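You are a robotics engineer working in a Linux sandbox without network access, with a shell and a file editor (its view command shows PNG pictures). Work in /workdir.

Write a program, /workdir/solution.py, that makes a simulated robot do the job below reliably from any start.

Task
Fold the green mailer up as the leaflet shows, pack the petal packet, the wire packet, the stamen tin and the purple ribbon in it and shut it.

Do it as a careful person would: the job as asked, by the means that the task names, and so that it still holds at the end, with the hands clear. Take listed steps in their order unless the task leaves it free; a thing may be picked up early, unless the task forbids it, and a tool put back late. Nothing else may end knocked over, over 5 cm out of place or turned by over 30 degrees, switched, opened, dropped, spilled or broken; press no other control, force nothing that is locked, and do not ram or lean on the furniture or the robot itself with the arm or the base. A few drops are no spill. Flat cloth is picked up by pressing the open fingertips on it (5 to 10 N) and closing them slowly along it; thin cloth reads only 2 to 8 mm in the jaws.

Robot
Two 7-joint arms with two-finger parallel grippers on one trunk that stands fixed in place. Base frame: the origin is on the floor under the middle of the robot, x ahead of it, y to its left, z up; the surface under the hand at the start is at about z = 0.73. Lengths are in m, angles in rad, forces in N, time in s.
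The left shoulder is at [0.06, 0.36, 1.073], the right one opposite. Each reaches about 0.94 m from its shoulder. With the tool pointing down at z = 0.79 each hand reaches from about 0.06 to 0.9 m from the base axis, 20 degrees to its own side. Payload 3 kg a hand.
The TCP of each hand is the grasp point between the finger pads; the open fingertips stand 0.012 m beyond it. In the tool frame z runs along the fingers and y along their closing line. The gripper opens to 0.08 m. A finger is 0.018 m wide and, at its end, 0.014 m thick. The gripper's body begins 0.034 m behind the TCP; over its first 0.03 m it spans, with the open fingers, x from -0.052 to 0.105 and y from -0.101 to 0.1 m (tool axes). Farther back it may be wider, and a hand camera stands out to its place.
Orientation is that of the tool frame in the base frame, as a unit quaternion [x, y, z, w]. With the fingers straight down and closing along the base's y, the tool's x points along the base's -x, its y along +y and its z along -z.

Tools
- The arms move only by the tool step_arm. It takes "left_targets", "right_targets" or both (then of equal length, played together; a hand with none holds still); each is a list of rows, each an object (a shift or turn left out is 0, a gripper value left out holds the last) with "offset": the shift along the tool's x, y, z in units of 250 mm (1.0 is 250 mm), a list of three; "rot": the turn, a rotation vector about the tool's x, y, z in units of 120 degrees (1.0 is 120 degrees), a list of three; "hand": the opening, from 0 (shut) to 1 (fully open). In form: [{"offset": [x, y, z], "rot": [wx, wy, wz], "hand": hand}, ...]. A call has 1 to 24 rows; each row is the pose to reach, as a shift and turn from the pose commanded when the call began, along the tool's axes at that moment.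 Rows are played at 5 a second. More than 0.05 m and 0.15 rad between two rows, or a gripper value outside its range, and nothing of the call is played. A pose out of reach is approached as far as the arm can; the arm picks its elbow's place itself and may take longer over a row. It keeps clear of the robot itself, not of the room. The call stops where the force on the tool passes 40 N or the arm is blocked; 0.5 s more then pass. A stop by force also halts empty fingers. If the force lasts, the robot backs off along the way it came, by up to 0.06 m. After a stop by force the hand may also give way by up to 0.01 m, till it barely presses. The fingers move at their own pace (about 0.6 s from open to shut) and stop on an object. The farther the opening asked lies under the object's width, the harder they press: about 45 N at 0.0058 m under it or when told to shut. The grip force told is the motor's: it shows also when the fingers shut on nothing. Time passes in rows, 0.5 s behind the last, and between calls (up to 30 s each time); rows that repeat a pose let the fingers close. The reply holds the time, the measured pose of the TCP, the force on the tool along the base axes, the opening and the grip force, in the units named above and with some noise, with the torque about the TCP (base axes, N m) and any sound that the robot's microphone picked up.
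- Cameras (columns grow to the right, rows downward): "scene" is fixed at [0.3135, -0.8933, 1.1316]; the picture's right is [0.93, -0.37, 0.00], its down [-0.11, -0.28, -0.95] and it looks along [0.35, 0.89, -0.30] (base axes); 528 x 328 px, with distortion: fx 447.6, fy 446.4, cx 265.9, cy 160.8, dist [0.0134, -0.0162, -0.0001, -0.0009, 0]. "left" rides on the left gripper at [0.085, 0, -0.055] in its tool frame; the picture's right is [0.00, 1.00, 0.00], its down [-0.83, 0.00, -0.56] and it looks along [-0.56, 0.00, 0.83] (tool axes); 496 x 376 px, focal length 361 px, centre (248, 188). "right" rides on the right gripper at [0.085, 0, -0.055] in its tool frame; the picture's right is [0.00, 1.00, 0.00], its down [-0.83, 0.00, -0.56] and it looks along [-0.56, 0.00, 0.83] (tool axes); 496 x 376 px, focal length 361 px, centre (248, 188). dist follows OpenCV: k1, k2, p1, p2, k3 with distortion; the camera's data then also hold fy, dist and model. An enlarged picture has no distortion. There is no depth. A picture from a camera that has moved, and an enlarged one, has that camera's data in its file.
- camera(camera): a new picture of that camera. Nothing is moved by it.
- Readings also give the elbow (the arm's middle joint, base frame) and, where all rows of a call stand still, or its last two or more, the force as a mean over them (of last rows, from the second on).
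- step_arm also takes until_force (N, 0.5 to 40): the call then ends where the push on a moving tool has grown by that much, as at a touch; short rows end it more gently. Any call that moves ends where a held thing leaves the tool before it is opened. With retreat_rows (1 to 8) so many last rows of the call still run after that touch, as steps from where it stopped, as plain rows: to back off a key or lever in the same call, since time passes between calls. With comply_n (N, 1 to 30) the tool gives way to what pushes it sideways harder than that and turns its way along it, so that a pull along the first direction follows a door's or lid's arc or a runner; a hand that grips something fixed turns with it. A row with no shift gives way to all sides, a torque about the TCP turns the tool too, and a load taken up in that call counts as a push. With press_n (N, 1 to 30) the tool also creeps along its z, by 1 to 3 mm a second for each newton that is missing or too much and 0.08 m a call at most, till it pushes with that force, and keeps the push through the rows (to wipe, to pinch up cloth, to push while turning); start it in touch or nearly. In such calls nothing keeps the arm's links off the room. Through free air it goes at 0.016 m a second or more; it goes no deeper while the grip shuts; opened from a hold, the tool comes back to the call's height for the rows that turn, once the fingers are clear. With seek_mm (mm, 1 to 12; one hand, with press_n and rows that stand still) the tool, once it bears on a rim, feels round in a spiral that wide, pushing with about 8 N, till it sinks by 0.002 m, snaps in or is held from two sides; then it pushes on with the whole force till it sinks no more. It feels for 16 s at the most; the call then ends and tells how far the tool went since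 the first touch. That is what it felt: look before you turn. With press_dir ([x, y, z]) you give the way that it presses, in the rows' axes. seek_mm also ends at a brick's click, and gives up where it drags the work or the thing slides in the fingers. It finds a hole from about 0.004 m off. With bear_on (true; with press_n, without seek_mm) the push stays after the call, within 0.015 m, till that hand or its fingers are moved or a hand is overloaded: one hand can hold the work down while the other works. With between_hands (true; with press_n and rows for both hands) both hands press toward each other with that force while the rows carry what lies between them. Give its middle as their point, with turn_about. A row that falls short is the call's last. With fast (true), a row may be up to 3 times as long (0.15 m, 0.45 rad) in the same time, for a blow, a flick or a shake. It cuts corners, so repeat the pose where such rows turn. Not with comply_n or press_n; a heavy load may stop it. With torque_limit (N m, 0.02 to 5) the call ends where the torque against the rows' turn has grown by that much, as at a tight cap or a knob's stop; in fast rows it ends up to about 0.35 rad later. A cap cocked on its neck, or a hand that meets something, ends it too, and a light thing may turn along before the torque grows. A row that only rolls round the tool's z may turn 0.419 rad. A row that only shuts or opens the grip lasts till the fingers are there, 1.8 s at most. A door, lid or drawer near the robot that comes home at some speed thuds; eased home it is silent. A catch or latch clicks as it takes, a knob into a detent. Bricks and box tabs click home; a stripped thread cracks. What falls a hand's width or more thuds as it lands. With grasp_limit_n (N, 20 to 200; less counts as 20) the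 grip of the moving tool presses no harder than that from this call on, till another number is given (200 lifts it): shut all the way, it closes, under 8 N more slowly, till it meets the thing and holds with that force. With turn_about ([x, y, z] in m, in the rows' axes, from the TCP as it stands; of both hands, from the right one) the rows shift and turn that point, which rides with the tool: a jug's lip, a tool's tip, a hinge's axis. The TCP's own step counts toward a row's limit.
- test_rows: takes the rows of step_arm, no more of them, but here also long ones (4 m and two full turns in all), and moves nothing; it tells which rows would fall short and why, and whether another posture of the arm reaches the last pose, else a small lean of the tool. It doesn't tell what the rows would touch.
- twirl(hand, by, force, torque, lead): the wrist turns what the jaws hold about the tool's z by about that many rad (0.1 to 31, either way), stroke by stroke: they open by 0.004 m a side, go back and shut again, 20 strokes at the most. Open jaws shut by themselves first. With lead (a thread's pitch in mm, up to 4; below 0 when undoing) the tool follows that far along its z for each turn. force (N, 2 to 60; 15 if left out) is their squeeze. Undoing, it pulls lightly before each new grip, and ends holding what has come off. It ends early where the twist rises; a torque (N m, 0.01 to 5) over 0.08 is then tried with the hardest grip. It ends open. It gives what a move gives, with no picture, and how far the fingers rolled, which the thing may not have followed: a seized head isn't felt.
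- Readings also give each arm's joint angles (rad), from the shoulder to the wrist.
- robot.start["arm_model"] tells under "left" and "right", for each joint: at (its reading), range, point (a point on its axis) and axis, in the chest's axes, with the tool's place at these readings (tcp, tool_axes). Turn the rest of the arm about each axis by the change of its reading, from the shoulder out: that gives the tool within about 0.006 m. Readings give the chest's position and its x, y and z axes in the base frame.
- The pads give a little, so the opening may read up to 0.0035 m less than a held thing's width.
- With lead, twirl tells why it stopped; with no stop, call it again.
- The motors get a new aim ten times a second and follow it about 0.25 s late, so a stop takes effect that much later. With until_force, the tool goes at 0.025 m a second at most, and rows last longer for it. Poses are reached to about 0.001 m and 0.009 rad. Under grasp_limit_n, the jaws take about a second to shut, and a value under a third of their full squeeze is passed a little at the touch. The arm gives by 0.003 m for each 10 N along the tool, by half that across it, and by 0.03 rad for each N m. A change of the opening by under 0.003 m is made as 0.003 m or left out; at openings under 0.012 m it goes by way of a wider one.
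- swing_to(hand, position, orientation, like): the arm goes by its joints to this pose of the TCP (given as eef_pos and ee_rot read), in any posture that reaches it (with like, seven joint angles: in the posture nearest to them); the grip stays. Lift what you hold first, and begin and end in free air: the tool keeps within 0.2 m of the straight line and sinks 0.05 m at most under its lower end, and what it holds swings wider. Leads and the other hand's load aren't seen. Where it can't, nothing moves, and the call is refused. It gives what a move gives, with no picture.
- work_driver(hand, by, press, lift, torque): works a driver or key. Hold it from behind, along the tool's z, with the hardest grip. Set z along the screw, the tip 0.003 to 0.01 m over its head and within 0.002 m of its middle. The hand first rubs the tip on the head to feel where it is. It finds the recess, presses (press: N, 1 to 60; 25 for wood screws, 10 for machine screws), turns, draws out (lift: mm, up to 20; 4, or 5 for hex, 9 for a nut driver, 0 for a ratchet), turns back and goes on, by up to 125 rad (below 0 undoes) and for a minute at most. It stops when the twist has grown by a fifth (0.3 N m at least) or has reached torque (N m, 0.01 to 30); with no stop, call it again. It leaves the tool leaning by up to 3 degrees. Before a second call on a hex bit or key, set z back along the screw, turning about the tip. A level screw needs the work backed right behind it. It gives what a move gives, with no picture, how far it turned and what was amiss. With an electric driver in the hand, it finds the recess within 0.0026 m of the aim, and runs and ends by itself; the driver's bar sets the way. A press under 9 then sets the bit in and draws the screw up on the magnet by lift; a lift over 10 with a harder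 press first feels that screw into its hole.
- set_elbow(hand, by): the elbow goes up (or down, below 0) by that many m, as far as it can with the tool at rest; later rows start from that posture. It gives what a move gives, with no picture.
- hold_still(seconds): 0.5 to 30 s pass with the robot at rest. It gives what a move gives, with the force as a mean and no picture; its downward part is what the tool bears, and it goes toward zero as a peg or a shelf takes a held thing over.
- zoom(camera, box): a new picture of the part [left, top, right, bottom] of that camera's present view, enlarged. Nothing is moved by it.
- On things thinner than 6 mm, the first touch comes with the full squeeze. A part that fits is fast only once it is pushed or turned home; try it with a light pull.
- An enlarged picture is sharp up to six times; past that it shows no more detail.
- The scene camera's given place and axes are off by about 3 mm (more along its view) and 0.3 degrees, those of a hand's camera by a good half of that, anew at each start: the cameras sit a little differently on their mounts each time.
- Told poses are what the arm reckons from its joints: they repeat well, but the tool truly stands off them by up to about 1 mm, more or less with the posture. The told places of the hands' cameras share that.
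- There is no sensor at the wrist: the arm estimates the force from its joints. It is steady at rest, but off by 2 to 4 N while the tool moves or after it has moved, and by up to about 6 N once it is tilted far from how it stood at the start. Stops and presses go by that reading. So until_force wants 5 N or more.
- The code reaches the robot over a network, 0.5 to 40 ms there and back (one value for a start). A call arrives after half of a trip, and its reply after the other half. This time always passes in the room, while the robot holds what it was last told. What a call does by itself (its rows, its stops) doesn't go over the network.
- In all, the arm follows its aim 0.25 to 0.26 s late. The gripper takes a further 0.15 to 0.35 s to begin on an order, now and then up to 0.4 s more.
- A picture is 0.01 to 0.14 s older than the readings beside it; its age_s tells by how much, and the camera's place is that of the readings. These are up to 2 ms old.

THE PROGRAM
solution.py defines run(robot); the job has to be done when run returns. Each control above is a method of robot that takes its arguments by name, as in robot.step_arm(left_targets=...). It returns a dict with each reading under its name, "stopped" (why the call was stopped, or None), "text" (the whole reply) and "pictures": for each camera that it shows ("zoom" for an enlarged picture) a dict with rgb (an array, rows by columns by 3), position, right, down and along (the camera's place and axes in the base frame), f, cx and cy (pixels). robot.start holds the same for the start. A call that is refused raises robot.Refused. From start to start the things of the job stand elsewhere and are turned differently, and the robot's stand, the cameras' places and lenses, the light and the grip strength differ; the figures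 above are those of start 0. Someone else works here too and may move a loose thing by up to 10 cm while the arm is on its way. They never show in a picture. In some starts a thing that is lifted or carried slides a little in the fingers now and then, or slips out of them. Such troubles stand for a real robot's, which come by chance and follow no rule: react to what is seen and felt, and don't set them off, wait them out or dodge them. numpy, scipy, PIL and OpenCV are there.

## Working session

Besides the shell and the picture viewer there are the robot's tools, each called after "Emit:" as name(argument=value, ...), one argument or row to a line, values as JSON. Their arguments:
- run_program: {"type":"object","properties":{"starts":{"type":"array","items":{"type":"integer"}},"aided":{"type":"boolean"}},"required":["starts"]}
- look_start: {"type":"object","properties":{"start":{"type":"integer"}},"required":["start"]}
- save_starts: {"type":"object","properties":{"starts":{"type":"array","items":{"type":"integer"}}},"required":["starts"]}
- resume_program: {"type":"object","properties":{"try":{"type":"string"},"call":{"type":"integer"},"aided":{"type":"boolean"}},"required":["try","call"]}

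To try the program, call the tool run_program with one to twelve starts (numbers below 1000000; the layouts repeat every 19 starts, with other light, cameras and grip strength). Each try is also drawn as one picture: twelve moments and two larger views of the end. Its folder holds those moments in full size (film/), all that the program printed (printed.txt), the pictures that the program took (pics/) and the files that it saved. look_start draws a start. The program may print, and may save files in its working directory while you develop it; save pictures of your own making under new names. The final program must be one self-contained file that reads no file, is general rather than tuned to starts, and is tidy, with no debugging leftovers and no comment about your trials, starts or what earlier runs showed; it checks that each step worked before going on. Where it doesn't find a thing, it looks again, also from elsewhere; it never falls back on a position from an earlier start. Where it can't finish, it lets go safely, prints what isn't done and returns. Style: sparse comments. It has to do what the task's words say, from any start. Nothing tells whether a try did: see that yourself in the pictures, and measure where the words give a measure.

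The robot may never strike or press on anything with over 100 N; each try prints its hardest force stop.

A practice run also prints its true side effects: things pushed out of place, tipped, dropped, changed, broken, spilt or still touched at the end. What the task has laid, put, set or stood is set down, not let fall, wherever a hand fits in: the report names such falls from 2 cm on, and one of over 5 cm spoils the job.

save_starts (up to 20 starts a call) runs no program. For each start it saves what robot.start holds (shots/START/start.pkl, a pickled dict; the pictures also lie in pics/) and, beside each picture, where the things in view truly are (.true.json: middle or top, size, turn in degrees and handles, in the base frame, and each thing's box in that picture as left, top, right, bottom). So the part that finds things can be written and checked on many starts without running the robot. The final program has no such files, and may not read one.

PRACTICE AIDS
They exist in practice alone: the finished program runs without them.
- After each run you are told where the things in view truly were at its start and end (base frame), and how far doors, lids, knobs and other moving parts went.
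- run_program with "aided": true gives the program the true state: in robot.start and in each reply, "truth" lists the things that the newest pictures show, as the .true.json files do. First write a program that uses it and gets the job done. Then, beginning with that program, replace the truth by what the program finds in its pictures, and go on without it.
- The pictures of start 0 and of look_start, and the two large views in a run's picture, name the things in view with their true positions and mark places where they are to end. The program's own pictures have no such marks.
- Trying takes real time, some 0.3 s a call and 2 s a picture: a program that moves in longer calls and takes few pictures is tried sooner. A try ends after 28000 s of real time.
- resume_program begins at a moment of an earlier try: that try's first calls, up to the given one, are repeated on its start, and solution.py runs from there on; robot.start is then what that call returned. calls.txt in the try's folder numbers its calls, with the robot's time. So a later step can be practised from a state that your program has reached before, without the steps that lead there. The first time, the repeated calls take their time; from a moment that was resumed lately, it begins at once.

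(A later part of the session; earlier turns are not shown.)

```bash
cd /workdir; ls runs/002_start1 runs/002_start1/*/; cat runs/002_start1/calls.txt; cut -c1-300 runs/002_start1/printed.txt | head -60
```

```text
runs/002_start1:
calls.txt
film
film.png
p.pkl
pics
printed.txt
solution.py

runs/002_start1/film/:
00_0s.png
01_0s.png
02_0s.png
03_0s.png
04_0s.png
05_0s.png
06_4s.png
07_4s.png
08_4s.png
09_4s.png
10_4s.png
11_4s.png

runs/002_start1/pics/:
000_left.json
000_left.png
000_right.json
000_right.png
000_scene.json
000_scene.png
001_zoom.json
001_zoom.png
004_right.json
004_right.png
005_zoom.json
005_zoom.png
006_zoom.json
006_zoom.png
007_zoom.json
007_zoom.png
008_zoom.json
008_zoom.png
1 0.0 s zoom
2 1.5 s swing_to
3 3.6 s swing_to
4 3.6 s camera
5 3.6 s zoom
6 3.6 s zoom
7 3.6 s zoom
8 3.7 s zoom
[{"name": "green mailer", "centre": [0.545, -0.167, 0.731], "size": [0.191, 0.113, 0.003], "yaw": -71.0, "tilt": 0, "foot_top_z": [0.73, 0.733]}, {"name": "petal packet", "centre": [0.514, 0.221, 0.745], "size": [0.07, 0.045, 0.018], "yaw": 114.0, "tilt": 0, "foot_top_z": [0.736, 0.754]}, {"name": "
time_s: 1.5
left_eef_pos: [0.45, 0.3499, 1.0505]
left_ee_rot: [0.001, 1.0, 0.0, 0.001]
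left_contact_force: [1.2, 0.0, -1.7]
left_wrist_torque: [0.28, 0.03, -0.05]
left_gripper_width: 0.08
left_finger_force: 0.2
left_joint angles: [-0.047, -0.461, 0.07, 2.595, 0.037, 1.007, -0.005]
left_elbow: [-0.007, 0.351, 1.393]
right_eef_pos: [0.561, -0.1633, 0.9768]
right_ee_rot: [0.0, 1.0, 0.0, 0.0]
right_contact_force: [0.0, 0.2, 0.4]
right_wrist_torque: [-0.04, 0.0, -0.08]
right_gripper_width: 0.08
right_finger_force: 0.1
right_joint angles: [0.286, 0.089, 0.089, 2.218, -0.01, 0.836, 0.38]
right_elbow: [0.1638, -0.3219, 1.38]
chest position: [-0.0002, -0.0, 1.0731]
chest axes: [[1.0, 0.0001, 0.0], [-0.0001, 1.0, 0.0], [0.0, 0.0, 1.0]]
time_s: 3.6
left_eef_pos: [0.45, 0.3498, 1.0506]
left_ee_rot: [0.001, 1.0, 0.0, 0.0]
left_contact_force: [0.6, 1.0, -2.5]
left_wrist_torque: [0.02, 0.03, -0.11]
left_gripper_width: 0.08
left_finger_force: 0.1
left_joint angles: [-0.047, -0.461, 0.07, 2.594, 0.037, 1.009, -0.005]
left_elbow: [-0.007, 0.351, 1.393]
right_eef_pos: [0.5597, -0.1671, 1.1197]
right_ee_rot: [0.001, 0.957, 0.001, -0.291]
right_contact_force: [0.9, -1.1, 0.9]
right_wrist_torque: [0.21, 0.06, -0.16]
right_gripper_width: 0.08
right_finger_force: 0.0
right_joint angles: [0.223, 0.319, 0.087, 1.487, 0.155, 1.897, 0.323]
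right_elbow: [0.231, -0.3138, 1.3469]
chest position: [-0.0001, -0.0, 1.0731]
chest axes: [[1.0, 0.0, 0.0], [0.0, 1.0, 0.0], [0.0, 0.0, 1.0]]
[{"name": "green mailer", "centre": [0.545, -0.167, 0.731], "size": [0.191, 0.113, 0.003], "yaw": -71.0, "tilt": 0, "foot_top_z": [0.73, 0.733]}, {"name": "petal packet", "centre": [0.514, 0.221, 0.745], "size": [0.07, 0.045, 0.018], "yaw": 114.0, "tilt": 0, "foot_top_z": [0.736, 0.754]}, {"name": "
```

View /workdir/runs/002_start1/pics/001_zoom.png

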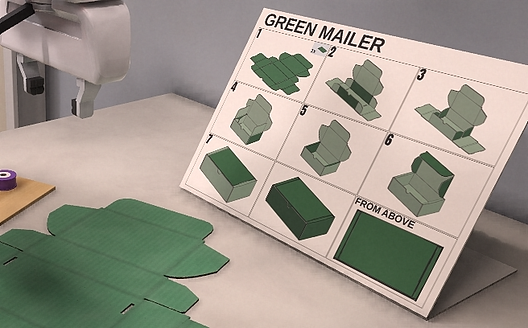

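View /workdir/runs/002_start1/pics/004_right.png

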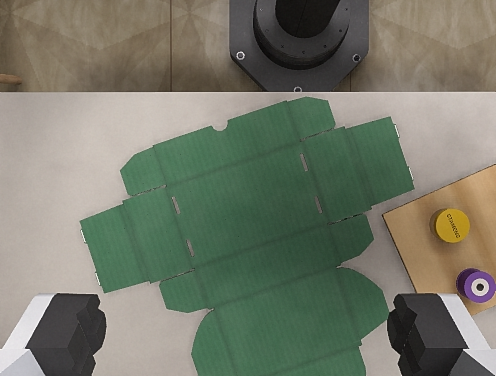

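```bash
cd /workdir; cat > solution.py <<'E'
import numpy as np, cv2, pickle, json
from scipy.spatial.transform import Rotation as Rot
def Rz(a): return Rot.from_euler('z',a).as_matrix()
def Ry(a): return Rot.from_euler('y',a).as_matrix()
DOWN=np.diag([-1.,1,-1])
def run(robot):
    st=robot.start
    P={}
    def sw(h,p,R):
        r=robot.swing_to(hand=h,position=list(map(float,p)),orientation=list(map(float,Rot.from_matrix(R).as_quat())))
        return r
    R=Ry(np.radians(-20))@DOWN
    r=sw('right',[0.68,-0.167,1.02],R)
    r=robot.camera(camera='right'); P['top']=r['pictures']['right']; print(json.dumps(r.get('truth')))
    for i in range(3):
      for j in range(3):
        x=60+j*125;y=20+i*90
        P['z%d%d'%(i,j)]=robot.zoom(camera='right',box=[x,y,x+150,y+114])['pictures']['zoom']
    pickle.dump(P,open('p.pkl','wb'))
E
```

```text
(no output)
```

Emit:
run_program(
  starts=[1],
)

```text
start 1: the program ran to its end; ended at 1 s after 11 calls; force stops 0; side effects: none; picture: runs/003_start1/film.png
truly, at the start (base frame, m): green mailer middle [0.545, -0.167, 0.731], turned -71.0 degrees; petal packet middle [0.514, 0.221, 0.745], turned 114.0 degrees; green mailer inside top [0.549, -0.166, 0.733], turned -71.0 degrees; wire packet middle [0.592, 0.255, 0.744], turned 114.0 degrees; stamen tin middle [0.571, 0.093, 0.745], turned 24.0 degrees; purple ribbon middle [0.649, 0.127, 0.745], turned -156.0 degrees; green mailer back wall middle [0.626, -0.14, 0.731], turned to -0.0 degrees (shut 90.0, open 0.0); green mailer front wall middle [0.464, -0.194, 0.731], turned to 0.0 degrees (shut 90.0, open 0.0); green mailer right outer wall middle [0.585, -0.286, 0.731], turned to -0.0 degrees (shut 90.0, open 0.0); green mailer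 left outer wall middle [0.506, -0.049, 0.731], turned to -0.0 degrees (shut 90.0, open 0.0); green mailer right back ear middle [0.662, -0.252, 0.731], turned to 0.0 degrees (shut 90.0, open 0.0); green mailer left back ear middle [0.588, -0.029, 0.731], turned to 0.0 degrees (shut 90.0, open 0.0); green mailer lid middle [0.706, -0.114, 0.731], turned to -0.0 degrees (shut 90.0, open 0.0); green mailer right front ear middle [0.503, -0.305, 0.731], turned to -0.0 degrees (shut 90.0, open 0.0); green mailer left front ear middle [0.428, -0.083, 0.731], turned to -0.0 degrees (shut 90.0, open 0.0); green mailer right wall top middle [0.595, -0.317, 0.731], turned to 0.0 degrees (shut 90.0, open 0.0)
truly, at the end (base frame, m): green mailer middle [0.545, -0.167, 0.731], turned -71.0 degrees; petal packet middle [0.514, 0.221, 0.745], turned 114.0 degrees; green mailer inside top [0.549, -0.166, 0.733], turned -71.0 degrees; wire packet middle [0.592, 0.255, 0.744], turned 114.0 degrees; stamen tin middle [0.571, 0.093, 0.745], turned 24.0 degrees; purple ribbon middle [0.649, 0.127, 0.745], turned -156.0 degrees; parts board middle [0.575, 0.182, 0.733], turned 24.0 degrees; green mailer lid middle [0.706, -0.114, 0.731], turned to -0.0 degrees (shut 90.0, open 0.0); green mailer back wall middle [0.626, -0.14, 0.731], turned to -0.0 degrees (shut 90.0, open 0.0); green mailer right lid wing middle [0.74, -0.214, 0.731], turned to 0.0 degrees (shut 90.0, open 0.0); green mailer right back ear middle [0.662, -0.252, 0.731], turned to 0.0 degrees (shut 90.0, open 0.0); green mailer tuck flap middle [0.782, -0.088, 0.731], turned to -0.0 degrees (shut 90.0, open 0.0); green mailer right outer wall middle [0.585, -0.286, 0.731], turned to -0.0 degrees (shut 90.0, open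 0.0); green mailer left lid wing middle [0.673, -0.013, 0.731], turned to 0.0 degrees (shut 90.0, open 0.0); green mailer left back ear middle [0.588, -0.029, 0.731], turned to 0.0 degrees (shut 90.0, open 0.0); green mailer right wall top middle [0.595, -0.317, 0.731], turned to 0.0 degrees (shut 90.0, open 0.0)
truly, parts that move: green mailer back wall turns from 90 (shut) to 0 (open) degrees: -0 at the start, -0 to -0 on the way, -0 at the end; green mailer front wall turns from 90 (shut) to 0 (open) degrees: 0 at the start, 0 to 0 on the way, 0 at the end; green mailer right outer wall turns from 90 (shut) to 0 (open) degrees: -0 at the start, -0 to -0 on the way, -0 at the end; green mailer left outer wall turns from 90 (shut) to 0 (open) degrees: -0 at the start, -0 to -0 on the way, -0 at the end; green mailer right back ear turns from 90 (shut) to 0 (open) degrees: 0 at the start, 0 to 0 on the way, 0 at the end; green mailer left back ear turns from 90 (shut) to 0 (open) degrees: 0 at the start, 0 to 0 on the way, 0 at the end; green mailer lid turns from 90 (shut) to 0 (open) degrees: -0 at the start, -0 to -0 on the way, -0 at the end; green mailer right front ear turns from 90 (shut) to 0 (open) degrees: -0 at the start, -0 to -0 on the way, -0 at the end
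null
```

```bash
cd /workdir; cat > /tmp/lf.py <<'E'
import pickle,numpy as np,cv2
P=pickle.load(open('runs/003_start1/p.pkl','rb'))
top=P['top']; S=4
out=cv2.resize(top['rgb'],None,fx=S,fy=S,interpolation=cv2.INTER_CUBIC)
def KR(p): 
    K=np.array([[p['f'],0,p['cx']],[0,p['f'],p['cy']],[0,0,1]]); return K@np.array([p['right'],p['down'],p['along']])
for k,p in P.items():
    if k=='top': continue
    H=np.diag([S,S,1])@KR(top)@np.linalg.inv(KR(p))
    w=cv2.warpPerspective(p['rgb'],H,out.shape[1::-1]); m=cv2.warpPerspective(np.ones(p['rgb'].shape[:2],np.uint8),H,out.shape[1::-1])
    m=cv2.erode(m,np.ones((5,5)))>0
    out[m]=w[m]
cv2.imwrite('/tmp/leaf.png',out[::-1,::-1,::-1][100:1500,150:1850])
E
python3 /tmp/lf.py
```

```text
(no output)
```

View /tmp/leaf.png

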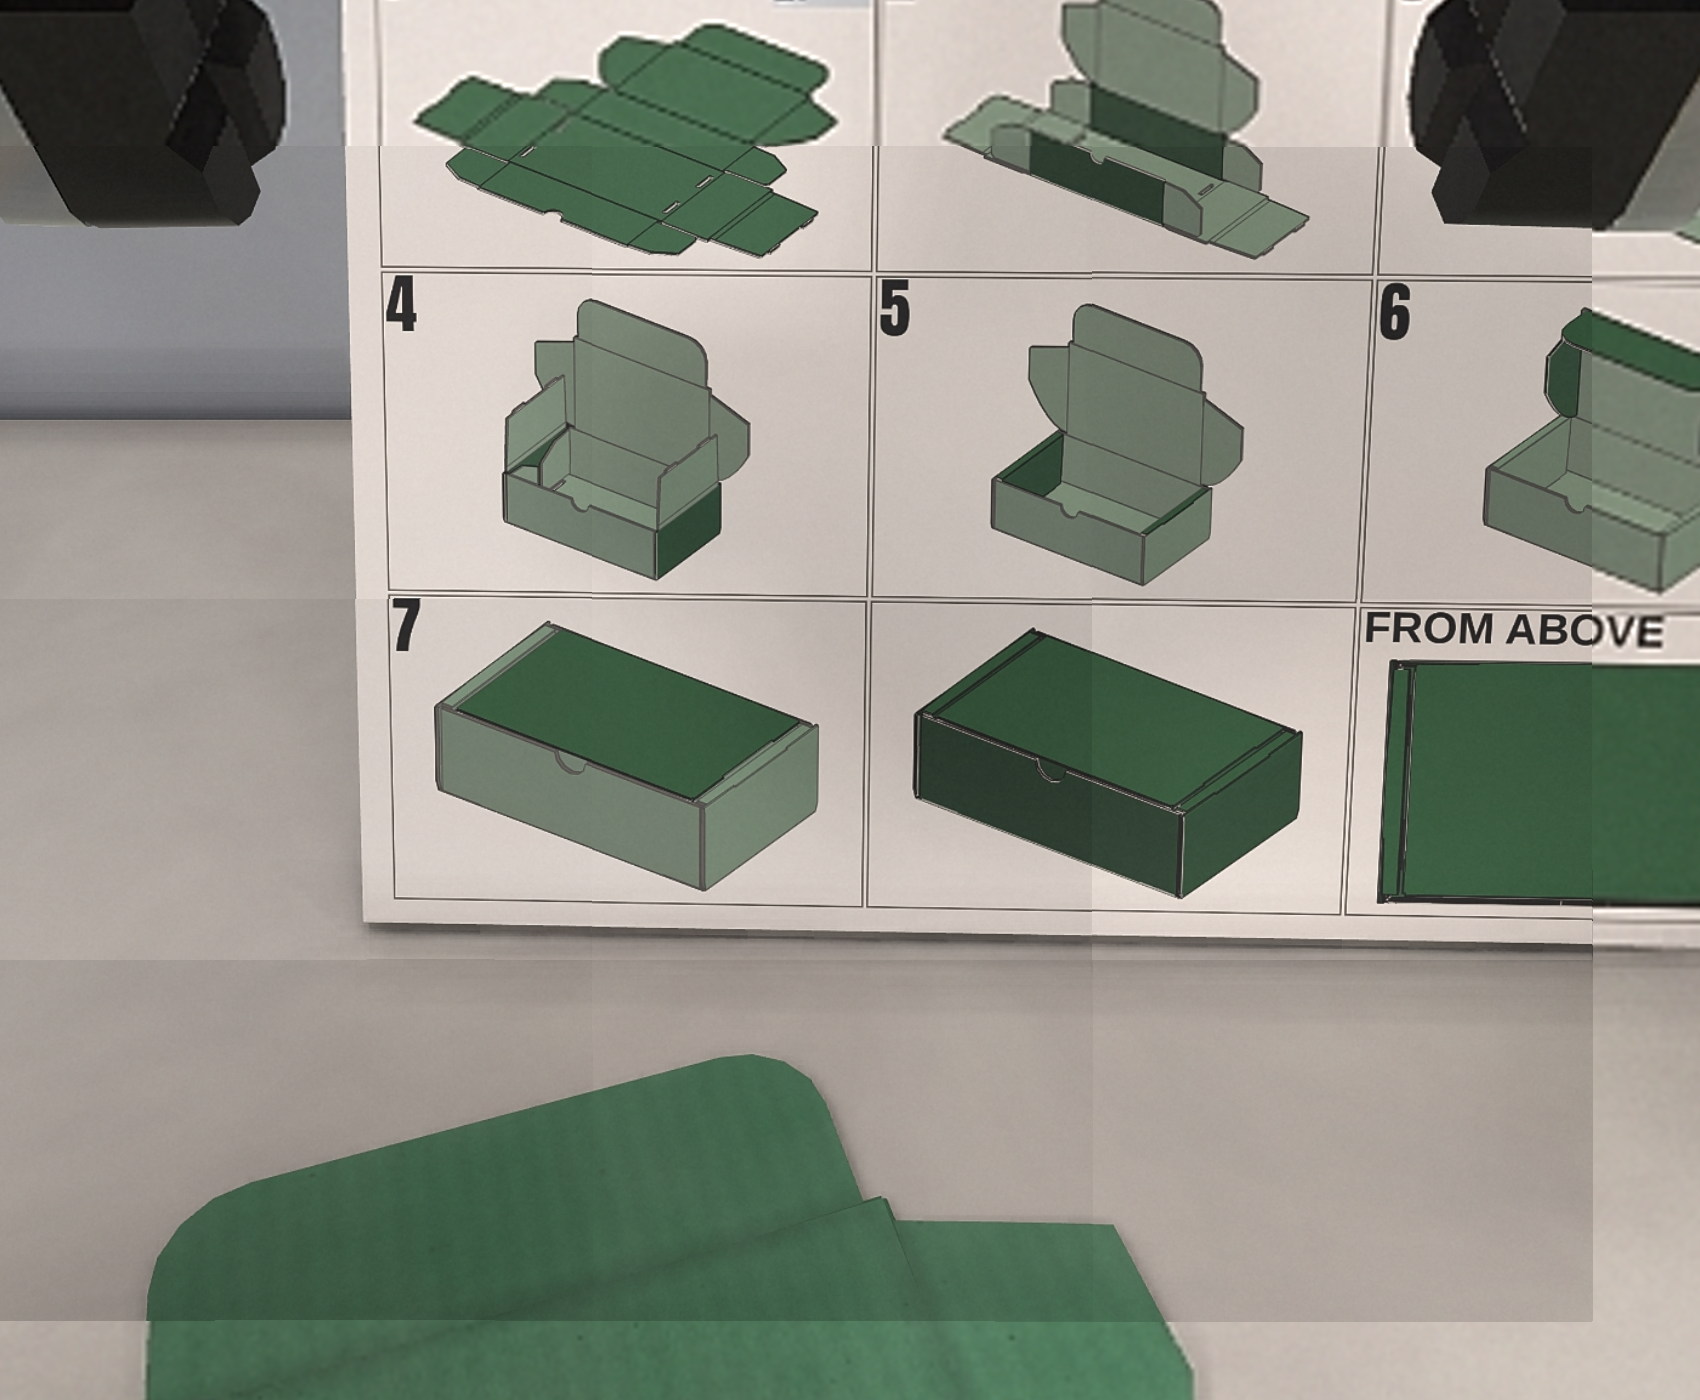

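```bash
cd /workdir; cat > solution.py <<'E'
import numpy as np, cv2, pickle, json
from scipy.spatial.transform import Rotation as Rot
def Rz(a): return Rot.from_euler('z',a).as_matrix()
def Ry(a): return Rot.from_euler('y',a).as_matrix()
DOWN=np.diag([-1.,1,-1])
def run(robot):
    st=robot.start
    P={}
    def sw(h,p,R):
        r=robot.swing_to(hand=h,position=list(map(float,p)),orientation=list(map(float,Rot.from_matrix(R).as_quat())))
        return r
    T={}
    R=Ry(np.radians(34))@DOWN
    sw('left',[0.45,0.4,1.05],DOWN)
    for k,x in enumerate([0.43,0.60]):
        r=sw('right',[x,-0.12,1.09],R)
        r=robot.camera(camera='right'); P['top%d'%k]=r['pictures']['right']
        for t in r['truth']: T[t['name']]=t
        for i in range(3):
          for j in range(3):
            x=j*160;y=i*100
            P['z%d%d%d'%(k,i,j)]=robot.zoom(camera='right',box=[x,y,x+176,y+133])['pictures']['zoom']
    r=sw('right',[0.55,-0.12,1.1],Ry(np.radians(-30))@DOWN)
    P['leaf']=robot.camera(camera='right')['pictures']['right']
    P['leafz']=robot.zoom(camera='right',box=[150,150,400,340])['pictures']['zoom']
    # own hand
    r=sw('right',[0.45,-0.40,0.95],DOWN)
    P['hand']=robot.zoom(camera='scene',box=[150,0,528,235])['pictures']['zoom']
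    pickle.dump((P,T),open('p.pkl','wb'))
E
```

```text
(no output)
```

Emit:
run_program(
  starts=[13],
  aided=true,
)

```text
start 13: the program ran to its end; ended at 10 s after 28 calls; force stops 0; side effects: none; picture: runs/004_start13/film.png
truly, at the start (base frame, m): green mailer middle [0.42, -0.12, 0.731], turned -90.0 degrees; petal packet middle [0.396, 0.345, 0.745], turned 83.0 degrees; green mailer inside top [0.424, -0.12, 0.733], turned -90.0 degrees; wire packet middle [0.481, 0.335, 0.744], turned 83.0 degrees; stamen tin middle [0.38, 0.206, 0.745], turned -7.0 degrees; purple ribbon middle [0.464, 0.196, 0.745], turned 173.0 degrees; parts board middle [0.429, 0.281, 0.733], turned -7.0 degrees; green mailer left inner wall middle [0.421, 0.069, 0.731], turned to 0.0 degrees (shut 90.0, open 0.0); green mailer left outer wall middle [0.42, 0.005, 0.731], turned to -0.0 degrees (shut 90.0, open 0.0); green mailer left front ear middle [0.336, -0.003, 0.731], turned to -0.0 degrees (shut 90.0, open 0.0); green mailer front wall middle [0.335, -0.12, 0.731], turned to 0.0 degrees (shut 90.0, open 0.0); green mailer left wall top middle [0.421, 0.037, 0.731], turned to 0.0 degrees (shut 90.0, open 0.0); green mailer left back ear middle [0.505, -0.003, 0.731], turned to 0.0 degrees (shut 90.0, open 0.0); green mailer back wall middle [0.505, -0.121, 0.731], turned to -0.0 degrees (shut 90.0, open 0.0); green mailer right outer wall middle [0.419, -0.245, 0.731], turned to -0.0 degrees (shut 90.0, open 0.0); green mailer right front ear middle [0.335, -0.237, 0.731], turned to -0.0 degrees (shut 90.0, open 0.0)
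truly, at the end (base frame, m): green mailer middle [0.42, -0.12, 0.731], turned -90.0 degrees; petal packet middle [0.396, 0.345, 0.745], turned 83.0 degrees; green mailer inside top [0.424, -0.12, 0.733], turned -90.0 degrees; wire packet middle [0.481, 0.335, 0.744], turned 83.0 degrees; stamen tin middle [0.38, 0.206, 0.745], turned -7.0 degrees; purple ribbon middle [0.464, 0.196, 0.745], turned 173.0 degrees; green mailer right inner wall middle [0.419, -0.309, 0.731], turned to 0.0 degrees (shut 90.0, open 0.0); green mailer right wall top middle [0.419, -0.278, 0.731], turned to 0.0 degrees (shut 90.0, open 0.0); green mailer right outer wall middle [0.419, -0.245, 0.731], turned to -0.0 degrees (shut 90.0, open 0.0); green mailer right back ear middle [0.503, -0.238, 0.731], turned to 0.0 degrees (shut 90.0, open 0.0); green mailer right front ear middle [0.335, -0.237, 0.731], turned to -0.0 degrees (shut 90.0, open 0.0); green mailer right lid wing middle [0.59, -0.227, 0.731], turned to 0.0 degrees (shut 90.0, open 0.0); parts board middle [0.429, 0.281, 0.733], turned -7.0 degrees; green mailer back wall middle [0.505, -0.121, 0.731], turned to -0.0 degrees (shut 90.0, open 0.0); green mailer front wall middle [0.335, -0.12, 0.731], turned to 0.0 degrees (shut 90.0, open 0.0); green mailer lid middle [0.589, -0.121, 0.731], turned to -0.0 degrees (shut 90.0, open 0.0)
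truly, parts that move: green mailer left inner wall turns from 90 (shut) to 0 (open) degrees: 0 at the start, 0 to 0 on the way, 0 at the end; green mailer left outer wall turns from 90 (shut) to 0 (open) degrees: -0 at the start, -0 to -0 on the way, -0 at the end; green mailer left front ear turns from 90 (shut) to 0 (open) degrees: -0 at the start, -0 to -0 on the way, -0 at the end; green mailer front wall turns from 90 (shut) to 0 (open) degrees: 0 at the start, 0 to 0 on the way, 0 at the end; green mailer left wall top turns from 90 (shut) to 0 (open) degrees: 0 at the start, 0 to 0 on the way, 0 at the end; green mailer left back ear turns from 90 (shut) to 0 (open) degrees: 0 at the start, 0 to 0 on the way, 0 at the end; green mailer back wall turns from 90 (shut) to 0 (open) degrees: -0 at the start, -0 to -0 on the way, -0 at the end; green mailer right outer wall turns from 90 (shut) to 0 (open) degrees: -0 at the start, -0 to -0 on the way, -0 at the end
```

```bash
cd /workdir; cat > /tmp/or.py <<'E'
import pickle,numpy as np,cv2
P,T=pickle.load(open('runs/004_start13/p.pkl','rb'))
for n,t in T.items():
    if 'mailer' in n: print(n,t)
S=3000
u0,u1,v0,v1=-0.13,0.29,-0.24,0.24
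U,V=np.meshgrid(np.arange(u1,u0,-1/S),np.arange(v1,v0,-1/S),indexing='ij')
a=np.radians(-0.25)
X=np.stack([0.42+U*np.cos(a)-V*np.sin(a),-0.12+U*np.sin(a)+V*np.cos(a),0*U+0.733],-1)
out=np.zeros(U.shape+(3,),np.uint8)
for k in ['top1','top0']+[k for k in P if k[0]=='z'][::-1]:
    p=P[k]; d=X-p['position']; z=d@p['along']
    x=(p['f']*(d@p['right'])/z+p['cx']-.5).astype('f4'); y=(p['f']*(d@p['down'])/z+p['cy']-.5).astype('f4')
    w=cv2.remap(p['rgb'],x,y,cv2.INTER_LINEAR); h,ww=p['rgb'].shape[:2]
    m=(x>2)&(x<ww-3)&(y>2)&(y<h-3)
    if k[:2] in('z0',): m&=U<0.08
    if k=='top0': m&=U<0.08
    out[m]=w[m]
cv2.imwrite('dev/ortho.png',out[...,::-1])
o=out.copy()
for u in np.arange(-0.12,0.29,0.02):
    r=int((u1-u)*S); cv2.line(o,(0,r),(15,r),(255,0,0),1); cv2.putText(o,'%d'%round(u*1000),(18,r+4),0,0.45,(255,0,0),1)
for v in np.arange(-0.22,0.23,0.02):
    r=int((v1-v)*S); cv2.line(o,(r,0),(r,15),(255,0,0),1); cv2.putText(o,'%d'%round(v*1000),(r-14,30),0,0.45,(255,0,0),1)
cv2.imwrite('/tmp/o.png',o[...,::-1])
cv2.imwrite('/tmp/h.png',np.hstack([P['hand']['rgb'][:328],P['leafz']['rgb'][::-1,::-1][:328]])[...,::-1])
E
python3 /tmp/or.py
```

```text
green mailer {'name': 'green mailer', 'centre': [0.42, -0.12, 0.731], 'size': [0.191, 0.113, 0.003], 'yaw': -90.0, 'tilt': 0, 'foot_top_z': [0.73, 0.733]}
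green mailer inside {'name': 'green mailer inside', 'top': [0.424, -0.12, 0.733], 'size': [0.147, 0.086], 'yaw': -90.0}
green mailer back wall {'name': 'green mailer back wall', 'centre': [0.505, -0.121, 0.731], 'moves': 'turns', 'axis': [0.0, -1.0, 0.0], 'pivot': [0.476, -0.121, 0.731], 'now': -0.0, 'shut_open': [90.0, 0.0]}
green mailer front wall {'name': 'green mailer front wall', 'centre': [0.335, -0.12, 0.731], 'moves': 'turns', 'axis': [0.0, 1.0, 0.0], 'pivot': [0.363, -0.12, 0.731], 'now': 0.0, 'shut_open': [90.0, 0.0]}
green mailer right outer wall {'name': 'green mailer right outer wall', 'centre': [0.419, -0.245, 0.731], 'moves': 'turns', 'axis': [-1.0, 0.0, 0.0], 'pivot': [0.419, -0.216, 0.731], 'now': -0.0, 'shut_open': [90.0, 0.0]}
green mailer left outer wall {'name': 'green mailer left outer wall', 'centre': [0.42, 0.005, 0.731], 'moves': 'turns', 'axis': [1.0, 0.0, 0.0], 'pivot': [0.42, -0.024, 0.731], 'now': -0.0, 'shut_open': [90.0, 0.0]}
green mailer right back ear {'name': 'green mailer right back ear', 'centre': [0.503, -0.238, 0.731], 'handles': [[0.499, -0.258, 0.731]], 'moves': 'turns', 'axis': [-1.0, 0.0, 0.0], 'pivot': [0.506, -0.213, 0.731], 'now': 0.0, 'shut_open': [90.0, 0.0]}
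green mailer left back ear {'name': 'green mailer left back ear', 'centre': [0.505, -0.003, 0.731], 'handles': [[0.501, 0.016, 0.731]], 'moves': 'turns', 'axis': [1.0, 0.0, 0.0], 'pivot': [0.506, -0.028, 0.731], 'now': 0.0, 'shut_open': [90.0, 0.0]}
green mailer right front ear {'name': 'green mailer right front ear', 'centre': [0.335, -0.237, 0.731], 'handles': [[0.339, -0.257, 0.731]], 'moves': 'turns', 'axis': [-1.0, 0.0, 0.0], 'pivot': [0.333, -0.212, 0.731], 'now': -0.0, 'shut_open': [90.0, 0.0]}
green mailer left front ear {'name': 'green mailer left front ear', 'centre': [0.336, -0.003, 0.731], 'handles': [[0.34, 0.017, 0.731]], 'moves': 'turns', 'axis': [1.0, 0.0, 0.0], 'pivot': [0.334, -0.027, 0.731], 'now': -0.0, 'shut_open': [90.0, 0.0]}
green mailer right wall top {'name': 'green mailer right wall top', 'centre': [0.419, -0.278, 0.731], 'moves': 'turns', 'axis': [-1.0, 0.0, 0.0], 'pivot': [0.419, -0.274, 0.731], 'now': 0.0, 'shut_open': [90.0, 0.0]}
green mailer lid {'name': 'green mailer lid', 'centre': [0.589, -0.121, 0.731], 'moves': 'turns', 'axis': [0.0, -1.0, 0.0], 'pivot': [0.534, -0.121, 0.731], 'now': -0.0, 'shut_open': [90.0, 0.0]}
green mailer tuck flap {'name': 'green mailer tuck flap', 'centre': [0.669, -0.121, 0.731], 'handles': [[0.687, -0.122, 0.731]], 'moves': 'turns', 'axis': [0.0, -1.0, 0.0], 'pivot': [0.644, -0.121, 0.731], 'now': -0.0, 'shut_open': [90.0, 0.0]}
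green mailer left lid wing {'name': 'green mailer left lid wing', 'centre': [0.591, -0.015, 0.731], 'handles': [[0.602, 0.004, 0.731]], 'moves': 'turns', 'axis': [1.0, 0.0, 0.0], 'pivot': [0.588, -0.037, 0.731], 'now': 0.0, 'shut_open': [90.0, 0.0]}
green mailer right lid wing {'name': 'green mailer right lid wing', 'centre': [0.59, -0.227, 0.731], 'handles': [[0.601, -0.247, 0.731]], 'moves': 'turns', 'axis': [-1.0, 0.0, 0.0], 'pivot': [0.587, -0.206, 0.731], 'now': 0.0, 'shut_open': [90.0, 0.0]}
```

View /tmp/o.png

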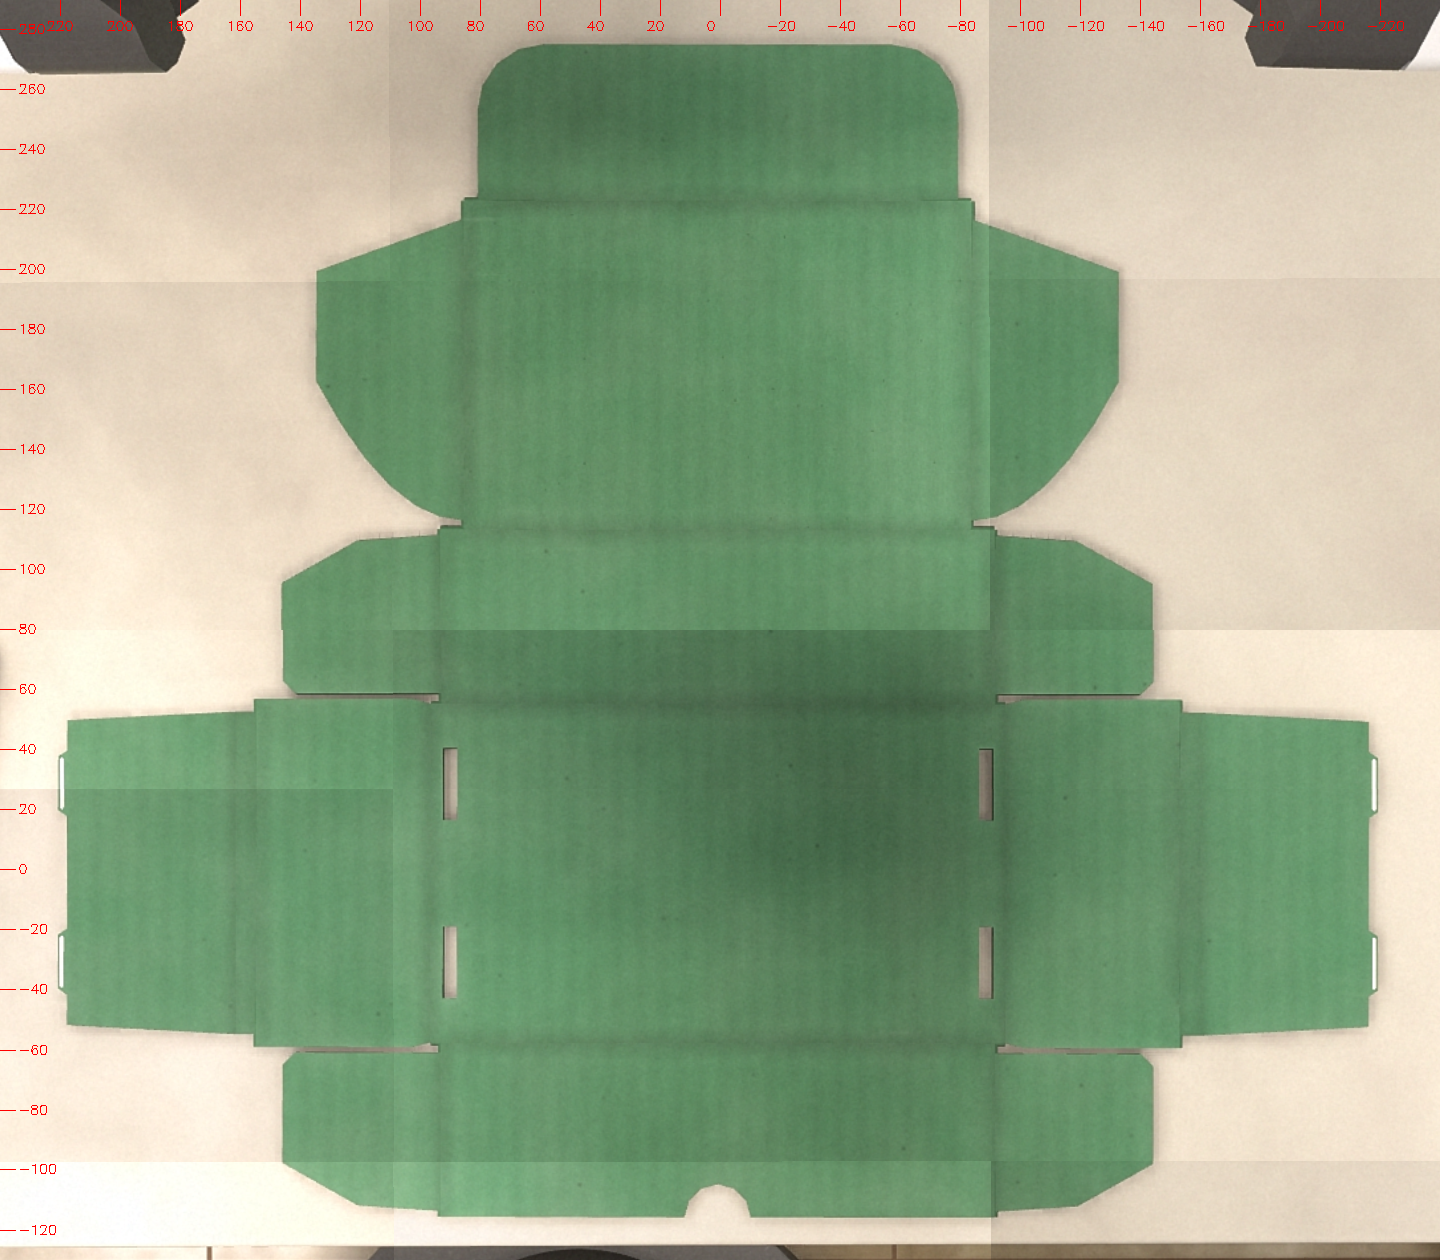

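View /tmp/h.png

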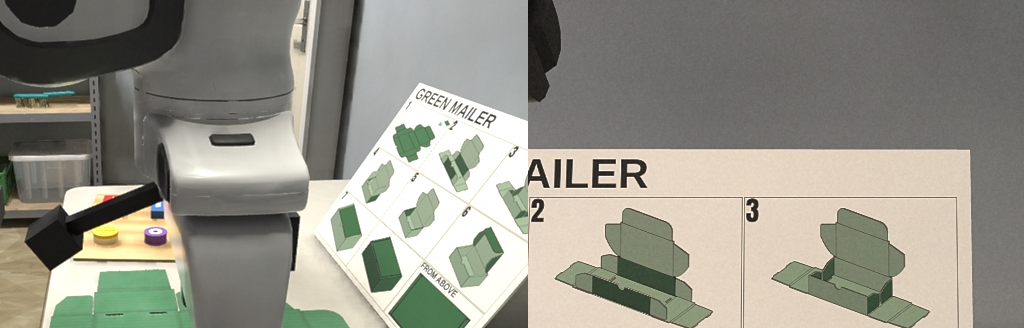

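```bash
cd /workdir; pip list 2>/dev/null | head -40; which gcc g++ cc
cat > dev/lib0.py <<'E'
import numpy as np, cv2, pickle, json
from scipy.spatial.transform import Rotation as Rot, Slerp
D=np.pi/180
def Rx(a): return Rot.from_euler('x',a*D).as_matrix()
def Ry(a): return Rot.from_euler('y',a*D).as_matrix()
def Rz(a): return Rot.from_euler('z',a*D).as_matrix()
DOWN=np.diag([-1.,1,-1])
A=lambda *a: np.array(a,float)
class Bot:
    def __init__(s,robot):
        s.r=robot; s.last=robot.start; s.cmd={}; s.grip={}; s.T={}; s.n=0
        for h in('left','right'): s.sync(h); s.grip[h]=min(1,s.last[h+'_gripper_width']/.08)
        s.take(robot.start)
    def take(s,r):
        if 'left_eef_pos' in r: s.last=r
        for t in r.get('truth') or []: s.T[t['name'].replace('green mailer ','')]=t
        return r
    def pose(s,h): return np.array(s.last[h+'_eef_pos']),Rot.from_quat(s.last[h+'_ee_rot']).as_matrix()
    def sync(s,h): s.cmd[h]=s.pose(h)
    def swing(s,h,p,R,like=None):
        k={} if like is None else dict(like=list(map(float,like)))
        s.take(s.r.swing_to(hand=h,position=list(map(float,p)),orientation=list(map(float,Rot.from_matrix(R).as_quat())),**k)); s.n+=1
        s.sync(h)
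    def rows(s,h,way,step,turn):
        p,R=s.cmd[h]; g=s.grip[h]; out=[]
        for w in way:
            p1,R1=w[0],w[1]; g=w[2] if len(w)>2 else g
            rv=Rot.from_matrix(R.T@R1).as_rotvec()
            n=max(1,int(np.ceil(max(np.linalg.norm(p1-p)/step,np.linalg.norm(rv)/turn)-1e-6)))
            for i in range(1,n+1): out.append((p+(p1-p)*i/n,R@Rot.from_rotvec(rv*i/n).as_matrix(),g))
            p,R=p1,R1
        return out
    def go(s,left=None,right=None,step=.04,turn=.14,**k):
        plan={h:s.rows(h,w,step,turn) for h,w in(('left',left),('right',right)) if w is not None}
        n=max(map(len,plan.values()))
        for h in plan: plan[h]+=[plan[h][-1]]*(n-len(plan[h]))
        i=0
        while i<n:
            m=min(24,n-i); a={}
            for h in plan:
                p0,R0=s.cmd[h]; rr=[]
                for p,R,g in plan[h][i:i+m]:
                    rv=Rot.from_matrix(R0.T@R).as_rotvec()
                    if np.linalg.norm(rv)>2.6: break
                    rr.append(dict(offset=list(map(float,R0.T@(p-p0)/.25)),rot=list(map(float,rv/(120*D))),hand=float(g)))
                m=len(rr); a[h+'_targets']=rr
            a={h:v[:m] for h,v in a.items()}
            r=s.take(s.r.step_arm(**a,**k)); s.n+=1
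            for h in plan:
                s.cmd[h]=plan[h][i+m-1][:2]; s.grip[h]=plan[h][i+m-1][2]
                if r['stopped'] or 'press_n' in k or 'comply_n' in k: s.sync(h)
            if r['stopped']: print('STOP',r['stopped']); return r
            i+=m
        return r
    def pic(s,c,box=None):
        s.n+=1
        r=s.take(s.r.camera(camera=c) if box is None else s.r.zoom(camera=c,box=list(map(int,box))))
        return r['pictures'][c if box is None else 'zoom']
    def look(s,X,size=.3,c='scene'):
        p=s.r.start['pictures']['scene'] if 'scene' in s.r.start['pictures'] else s.scene
        d=X-p['position']; z=d@p['along']; x=p['f']*(d@p['right'])/z+p['cx']; y=p['f']*(d@p['down'])/z+p['cy']; w=p['f']*size/z/2
        H,W=p['rgb'].shape[:2]; x=np.clip(x,w,W-w); y=np.clip(y,w*.62,H-w*.62)
        return s.pic(c,[x-w,y-w*.62,x+w,y+w*.62])
    def say(s,tag,h=None):
        r=s.last
        o='[%d] %s t=%.1f'%(s.n,tag,r['time_s'])
        for h in([h] if h else('left','right')):
            o+=' | %s %s F%s w%.4f'%(h[0],np.round(r[h+'_eef_pos'],4).tolist(),r[h+'_contact_force'],r[h+'_gripper_width'])
        print(o)
    def ang(s):
        m=s.T['green mailer']
        print('     ',m['centre'],m['yaw'],m['tilt'],{''.join(w[0] for w in n.split()):t['now'] for n,t in s.T.items() if 'now' in t and abs(t['now'])>.5})
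E
cat > dev/e1.py <<'E'
def run(robot):
    b=Bot(robot); C=A(.42,-.12,.73)
    b.swing('left',C+A(0,.04,.12),Rz(-90)@DOWN)
    b.swing('right',C+A(0,-.25,.12),DOWN)
    b.go(right=[(C+A(0,-.25,.03),DOWN,.4)],left=[(C+A(0,.04,.03),Rz(-90)@DOWN,0)]); print(b.last['text'],list(b.last['pictures']))
    b.look(C+A(0,-.25,.03),.11)
    b.go(right=[(C+A(0,-.27,.03),Rz(90)@DOWN,.4)])
    b.look(C+A(0,-.27,.03),.11)
    r=b.go(left=[(C+A(0,.04,.02),Rz(-90)@DOWN)]+[(C+A(0,.04,.02),Rz(-90)@DOWN)]*5,press_n=10,bear_on=True); print(r['text'])
    b.go(right=[(C+A(0,-.228,.02),DOWN,0)])
    b.go(right=[(C+A(0,-.24,.02),DOWN,0)])
    r=b.go(right=[(C+A(0,-.24,.0),DOWN,0)],until_force=5); b.say('table')
    z=b.cmd['right'][0][2]
    b.go(right=[(A(.42,-.36,z+.0015),DOWN,0)]); b.say('up')
    for v in [.235,.233,.231,.229,.227]:
        b.go(right=[(A(.42,-.12-v,z+.0015),DOWN,0)]); b.say('in %.3f'%v)
    b.look(C+A(0,-.2,.02),.15); b.ang()
    for dz in [.004,.008,.016]:
        b.go(right=[(A(.42,-.12-.227+dz*.2,z+.0015+dz),DOWN,0)],step=.002); b.say('lift %.3f'%dz)
        b.look(C+A(0,-.2,.02),.15); b.ang()
E
cat > dev/mk <<'E'
#!/bin/bash
cd /workdir; cat "$@" > solution.py; python3 -m py_compile solution.py
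E
chmod +x dev/mk; dev/mk dev/lib0.py dev/e1.py
cat > dev/sheet <<'E'
#!/usr/bin/env python3
# sheet [run] [glob] [cols] [width] [first] [last]
import sys,glob,cv2,numpy as np,os
a=sys.argv[1:]+['']*6
run=sorted(glob.glob('/workdir/runs/%s*'%a[0].strip('.')))[-1]
fs=sorted(glob.glob(run+'/pics/*%s.png'%(a[1] or 'zoom')))
fs=[f for f in fs if int(a[4] or 0)<=int(os.path.basename(f).split('_')[0])<=int(a[5] or 9999)]
n=int(a[2] or 3); w=int(a[3] or 480); ims=[]
for f in fs:
    i=cv2.imread(f); h=int(w*i.shape[0]/i.shape[1]); i=cv2.resize(i,(w,h),interpolation=cv2.INTER_AREA)
    cv2.putText(i,os.path.basename(f)[:-4],(4,14),0,.5,(0,255,255),1); ims.append(i)
H=max(i.shape[0] for i in ims); ims=[np.pad(i,((0,H-i.shape[0]),(0,0),(0,0))) for i in ims]
while len(ims)%n: ims.append(0*ims[0])
cv2.imwrite('/tmp/s.png',np.vstack([np.hstack(ims[i:i+n]) for i in range(0,len(ims),n)])); print(run,len(fs))
E
chmod +x dev/sheet
```

```text
which: no gcc in (/usr/local/sbin:/usr/local/bin:/usr/sbin:/usr/bin:/sbin:/bin)
which: no g++ in (/usr/local/sbin:/usr/local/bin:/usr/sbin:/usr/bin:/sbin:/bin)
which: no cc in (/usr/local/sbin:/usr/local/bin:/usr/sbin:/usr/bin:/sbin:/bin)
```

Emit:
run_program(
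  starts=[13],
  aided=true,
)

```text
start 13: the program crashed; ended at 0 s after 1 calls; force stops 0; side effects: none; picture: runs/005_start13/film.png
truly, at the start (base frame, m): green mailer middle [0.42, -0.12, 0.731], turned -90.0 degrees; petal packet middle [0.396, 0.345, 0.745], turned 83.0 degrees; green mailer inside top [0.424, -0.12, 0.733], turned -90.0 degrees; wire packet middle [0.481, 0.335, 0.744], turned 83.0 degrees; stamen tin middle [0.38, 0.206, 0.745], turned -7.0 degrees; purple ribbon middle [0.464, 0.196, 0.745], turned 173.0 degrees; parts board middle [0.429, 0.281, 0.733], turned -7.0 degrees; green mailer left inner wall middle [0.421, 0.069, 0.731], turned to 0.0 degrees (shut 90.0, open 0.0); green mailer left outer wall middle [0.42, 0.005, 0.731], turned to -0.0 degrees (shut 90.0, open 0.0); green mailer left front ear middle [0.336, -0.003, 0.731], turned to -0.0 degrees (shut 90.0, open 0.0); green mailer front wall middle [0.335, -0.12, 0.731], turned to 0.0 degrees (shut 90.0, open 0.0); green mailer left wall top middle [0.421, 0.037, 0.731], turned to 0.0 degrees (shut 90.0, open 0.0); green mailer left back ear middle [0.505, -0.003, 0.731], turned to 0.0 degrees (shut 90.0, open 0.0); green mailer back wall middle [0.505, -0.121, 0.731], turned to -0.0 degrees (shut 90.0, open 0.0); green mailer right outer wall middle [0.419, -0.245, 0.731], turned to -0.0 degrees (shut 90.0, open 0.0); green mailer right front ear middle [0.335, -0.237, 0.731], turned to -0.0 degrees (shut 90.0, open 0.0)
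truly, at the end (base frame, m): green mailer middle [0.42, -0.12, 0.731], turned -90.0 degrees; petal packet middle [0.396, 0.345, 0.745], turned 83.0 degrees; green mailer inside top [0.424, -0.12, 0.733], turned -90.0 degrees; wire packet middle [0.481, 0.335, 0.744], turned 83.0 degrees; stamen tin middle [0.38, 0.206, 0.745], turned -7.0 degrees; purple ribbon middle [0.464, 0.196, 0.745], turned 173.0 degrees; parts board middle [0.429, 0.281, 0.733], turned -7.0 degrees; green mailer left inner wall middle [0.421, 0.069, 0.731], turned to 0.0 degrees (shut 90.0, open 0.0); green mailer left outer wall middle [0.42, 0.005, 0.731], turned to -0.0 degrees (shut 90.0, open 0.0); green mailer left front ear middle [0.336, -0.003, 0.731], turned to -0.0 degrees (shut 90.0, open 0.0); green mailer front wall middle [0.335, -0.12, 0.731], turned to 0.0 degrees (shut 90.0, open 0.0); green mailer left wall top middle [0.421, 0.037, 0.731], turned to 0.0 degrees (shut 90.0, open 0.0); green mailer left back ear middle [0.505, -0.003, 0.731], turned to 0.0 degrees (shut 90.0, open 0.0); green mailer back wall middle [0.505, -0.121, 0.731], turned to -0.0 degrees (shut 90.0, open 0.0); green mailer right outer wall middle [0.419, -0.245, 0.731], turned to -0.0 degrees (shut 90.0, open 0.0); green mailer right front ear middle [0.335, -0.237, 0.731], turned to -0.0 degrees (shut 90.0, open 0.0)
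truly, parts that move: green mailer left inner wall turns from 90 (shut) to 0 (open) degrees: 0 at the start, 0 to 0 on the way, 0 at the end; green mailer left outer wall turns from 90 (shut) to 0 (open) degrees: -0 at the start, -0 to -0 on the way, -0 at the end; green mailer left front ear turns from 90 (shut) to 0 (open) degrees: -0 at the start, -0 to -0 on the way, -0 at the end; green mailer front wall turns from 90 (shut) to 0 (open) degrees: 0 at the start, 0 to 0 on the way, 0 at the end; green mailer left wall top turns from 90 (shut) to 0 (open) degrees: 0 at the start, 0 to 0 on the way, 0 at the end; green mailer left back ear turns from 90 (shut) to 0 (open) degrees: 0 at the start, 0 to 0 on the way, 0 at the end; green mailer back wall turns from 90 (shut) to 0 (open) degrees: -0 at the start, -0 to -0 on the way, -0 at the end; green mailer right outer wall turns from 90 (shut) to 0 (open) degrees: -0 at the start, -0 to -0 on the way, -0 at the end
Traceback (most recent call last):
  File "solution.py", line 75, in run
    b.swing('left',C+A(0,.04,.12),Rz(-90)@DOWN)
    ~~~~~~~^^^^^^^^^^^^^^^^^^^^^^^^^^^^^^^^^^^^
  File "solution.py", line 22, in swing
    s.take(s.r.swing_to(hand=h,position=list(map(float,p)),orientation=list(map(float,Rot.from_matrix(R).as_quat())),**k)); s.n+=1
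           ~~~~~~~~~~~~^^^^^^^^^^^^^^^^^^^^^^^^^^^^^^^^^^^^^^^^^^^^^^^^^^^^^^^^^^^^^^^^^^^^^^^^^^^^^^^^^^^^^^^^^^^^^^^^^^
Refused: it found no way there; nothing moved
```

```bash
cd /workdir; cat $(ls -d runs/* | tail -1)/printed.txt; dev/sheet
```

```text
Traceback (most recent call last):
  File "solution.py", line 75, in run
    b.swing('left',C+A(0,.04,.12),Rz(-90)@DOWN)
    ~~~~~~~^^^^^^^^^^^^^^^^^^^^^^^^^^^^^^^^^^^^
  File "solution.py", line 22, in swing
    s.take(s.r.swing_to(hand=h,position=list(map(float,p)),orientation=list(map(float,Rot.from_matrix(R).as_quat())),**k)); s.n+=1
           ~~~~~~~~~~~~^^^^^^^^^^^^^^^^^^^^^^^^^^^^^^^^^^^^^^^^^^^^^^^^^^^^^^^^^^^^^^^^^^^^^^^^^^^^^^^^^^^^^^^^^^^^^^^^^^
Refused: it found no way there; nothing movedTraceback (most recent call last):
  File "/workdir/dev/sheet", line 12, in <module>
    H=max(i.shape[0] for i in ims); ims=[np.pad(i,((0,H-i.shape[0]),(0,0),(0,0))) for i in ims]
ValueError: max() iterable argument is empty
```

View /tmp/s.png

```text
The path /tmp/s.png does not exist. Please provide a valid path.
```

```bash
cd /workdir; python3 - <<'E'
s=open('dev/e1.py').read()
a="    b.swing('left',C+A(0,.04,.12),Rz(-90)@DOWN)\n"; c="    b.swing('right',C+A(0,-.25,.12),DOWN)\n"
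s=s.replace(a+c,c+a); open('dev/e1.py','w').write(s)
E
dev/mk dev/lib0.py dev/e1.py
```

```text
(no output)
```

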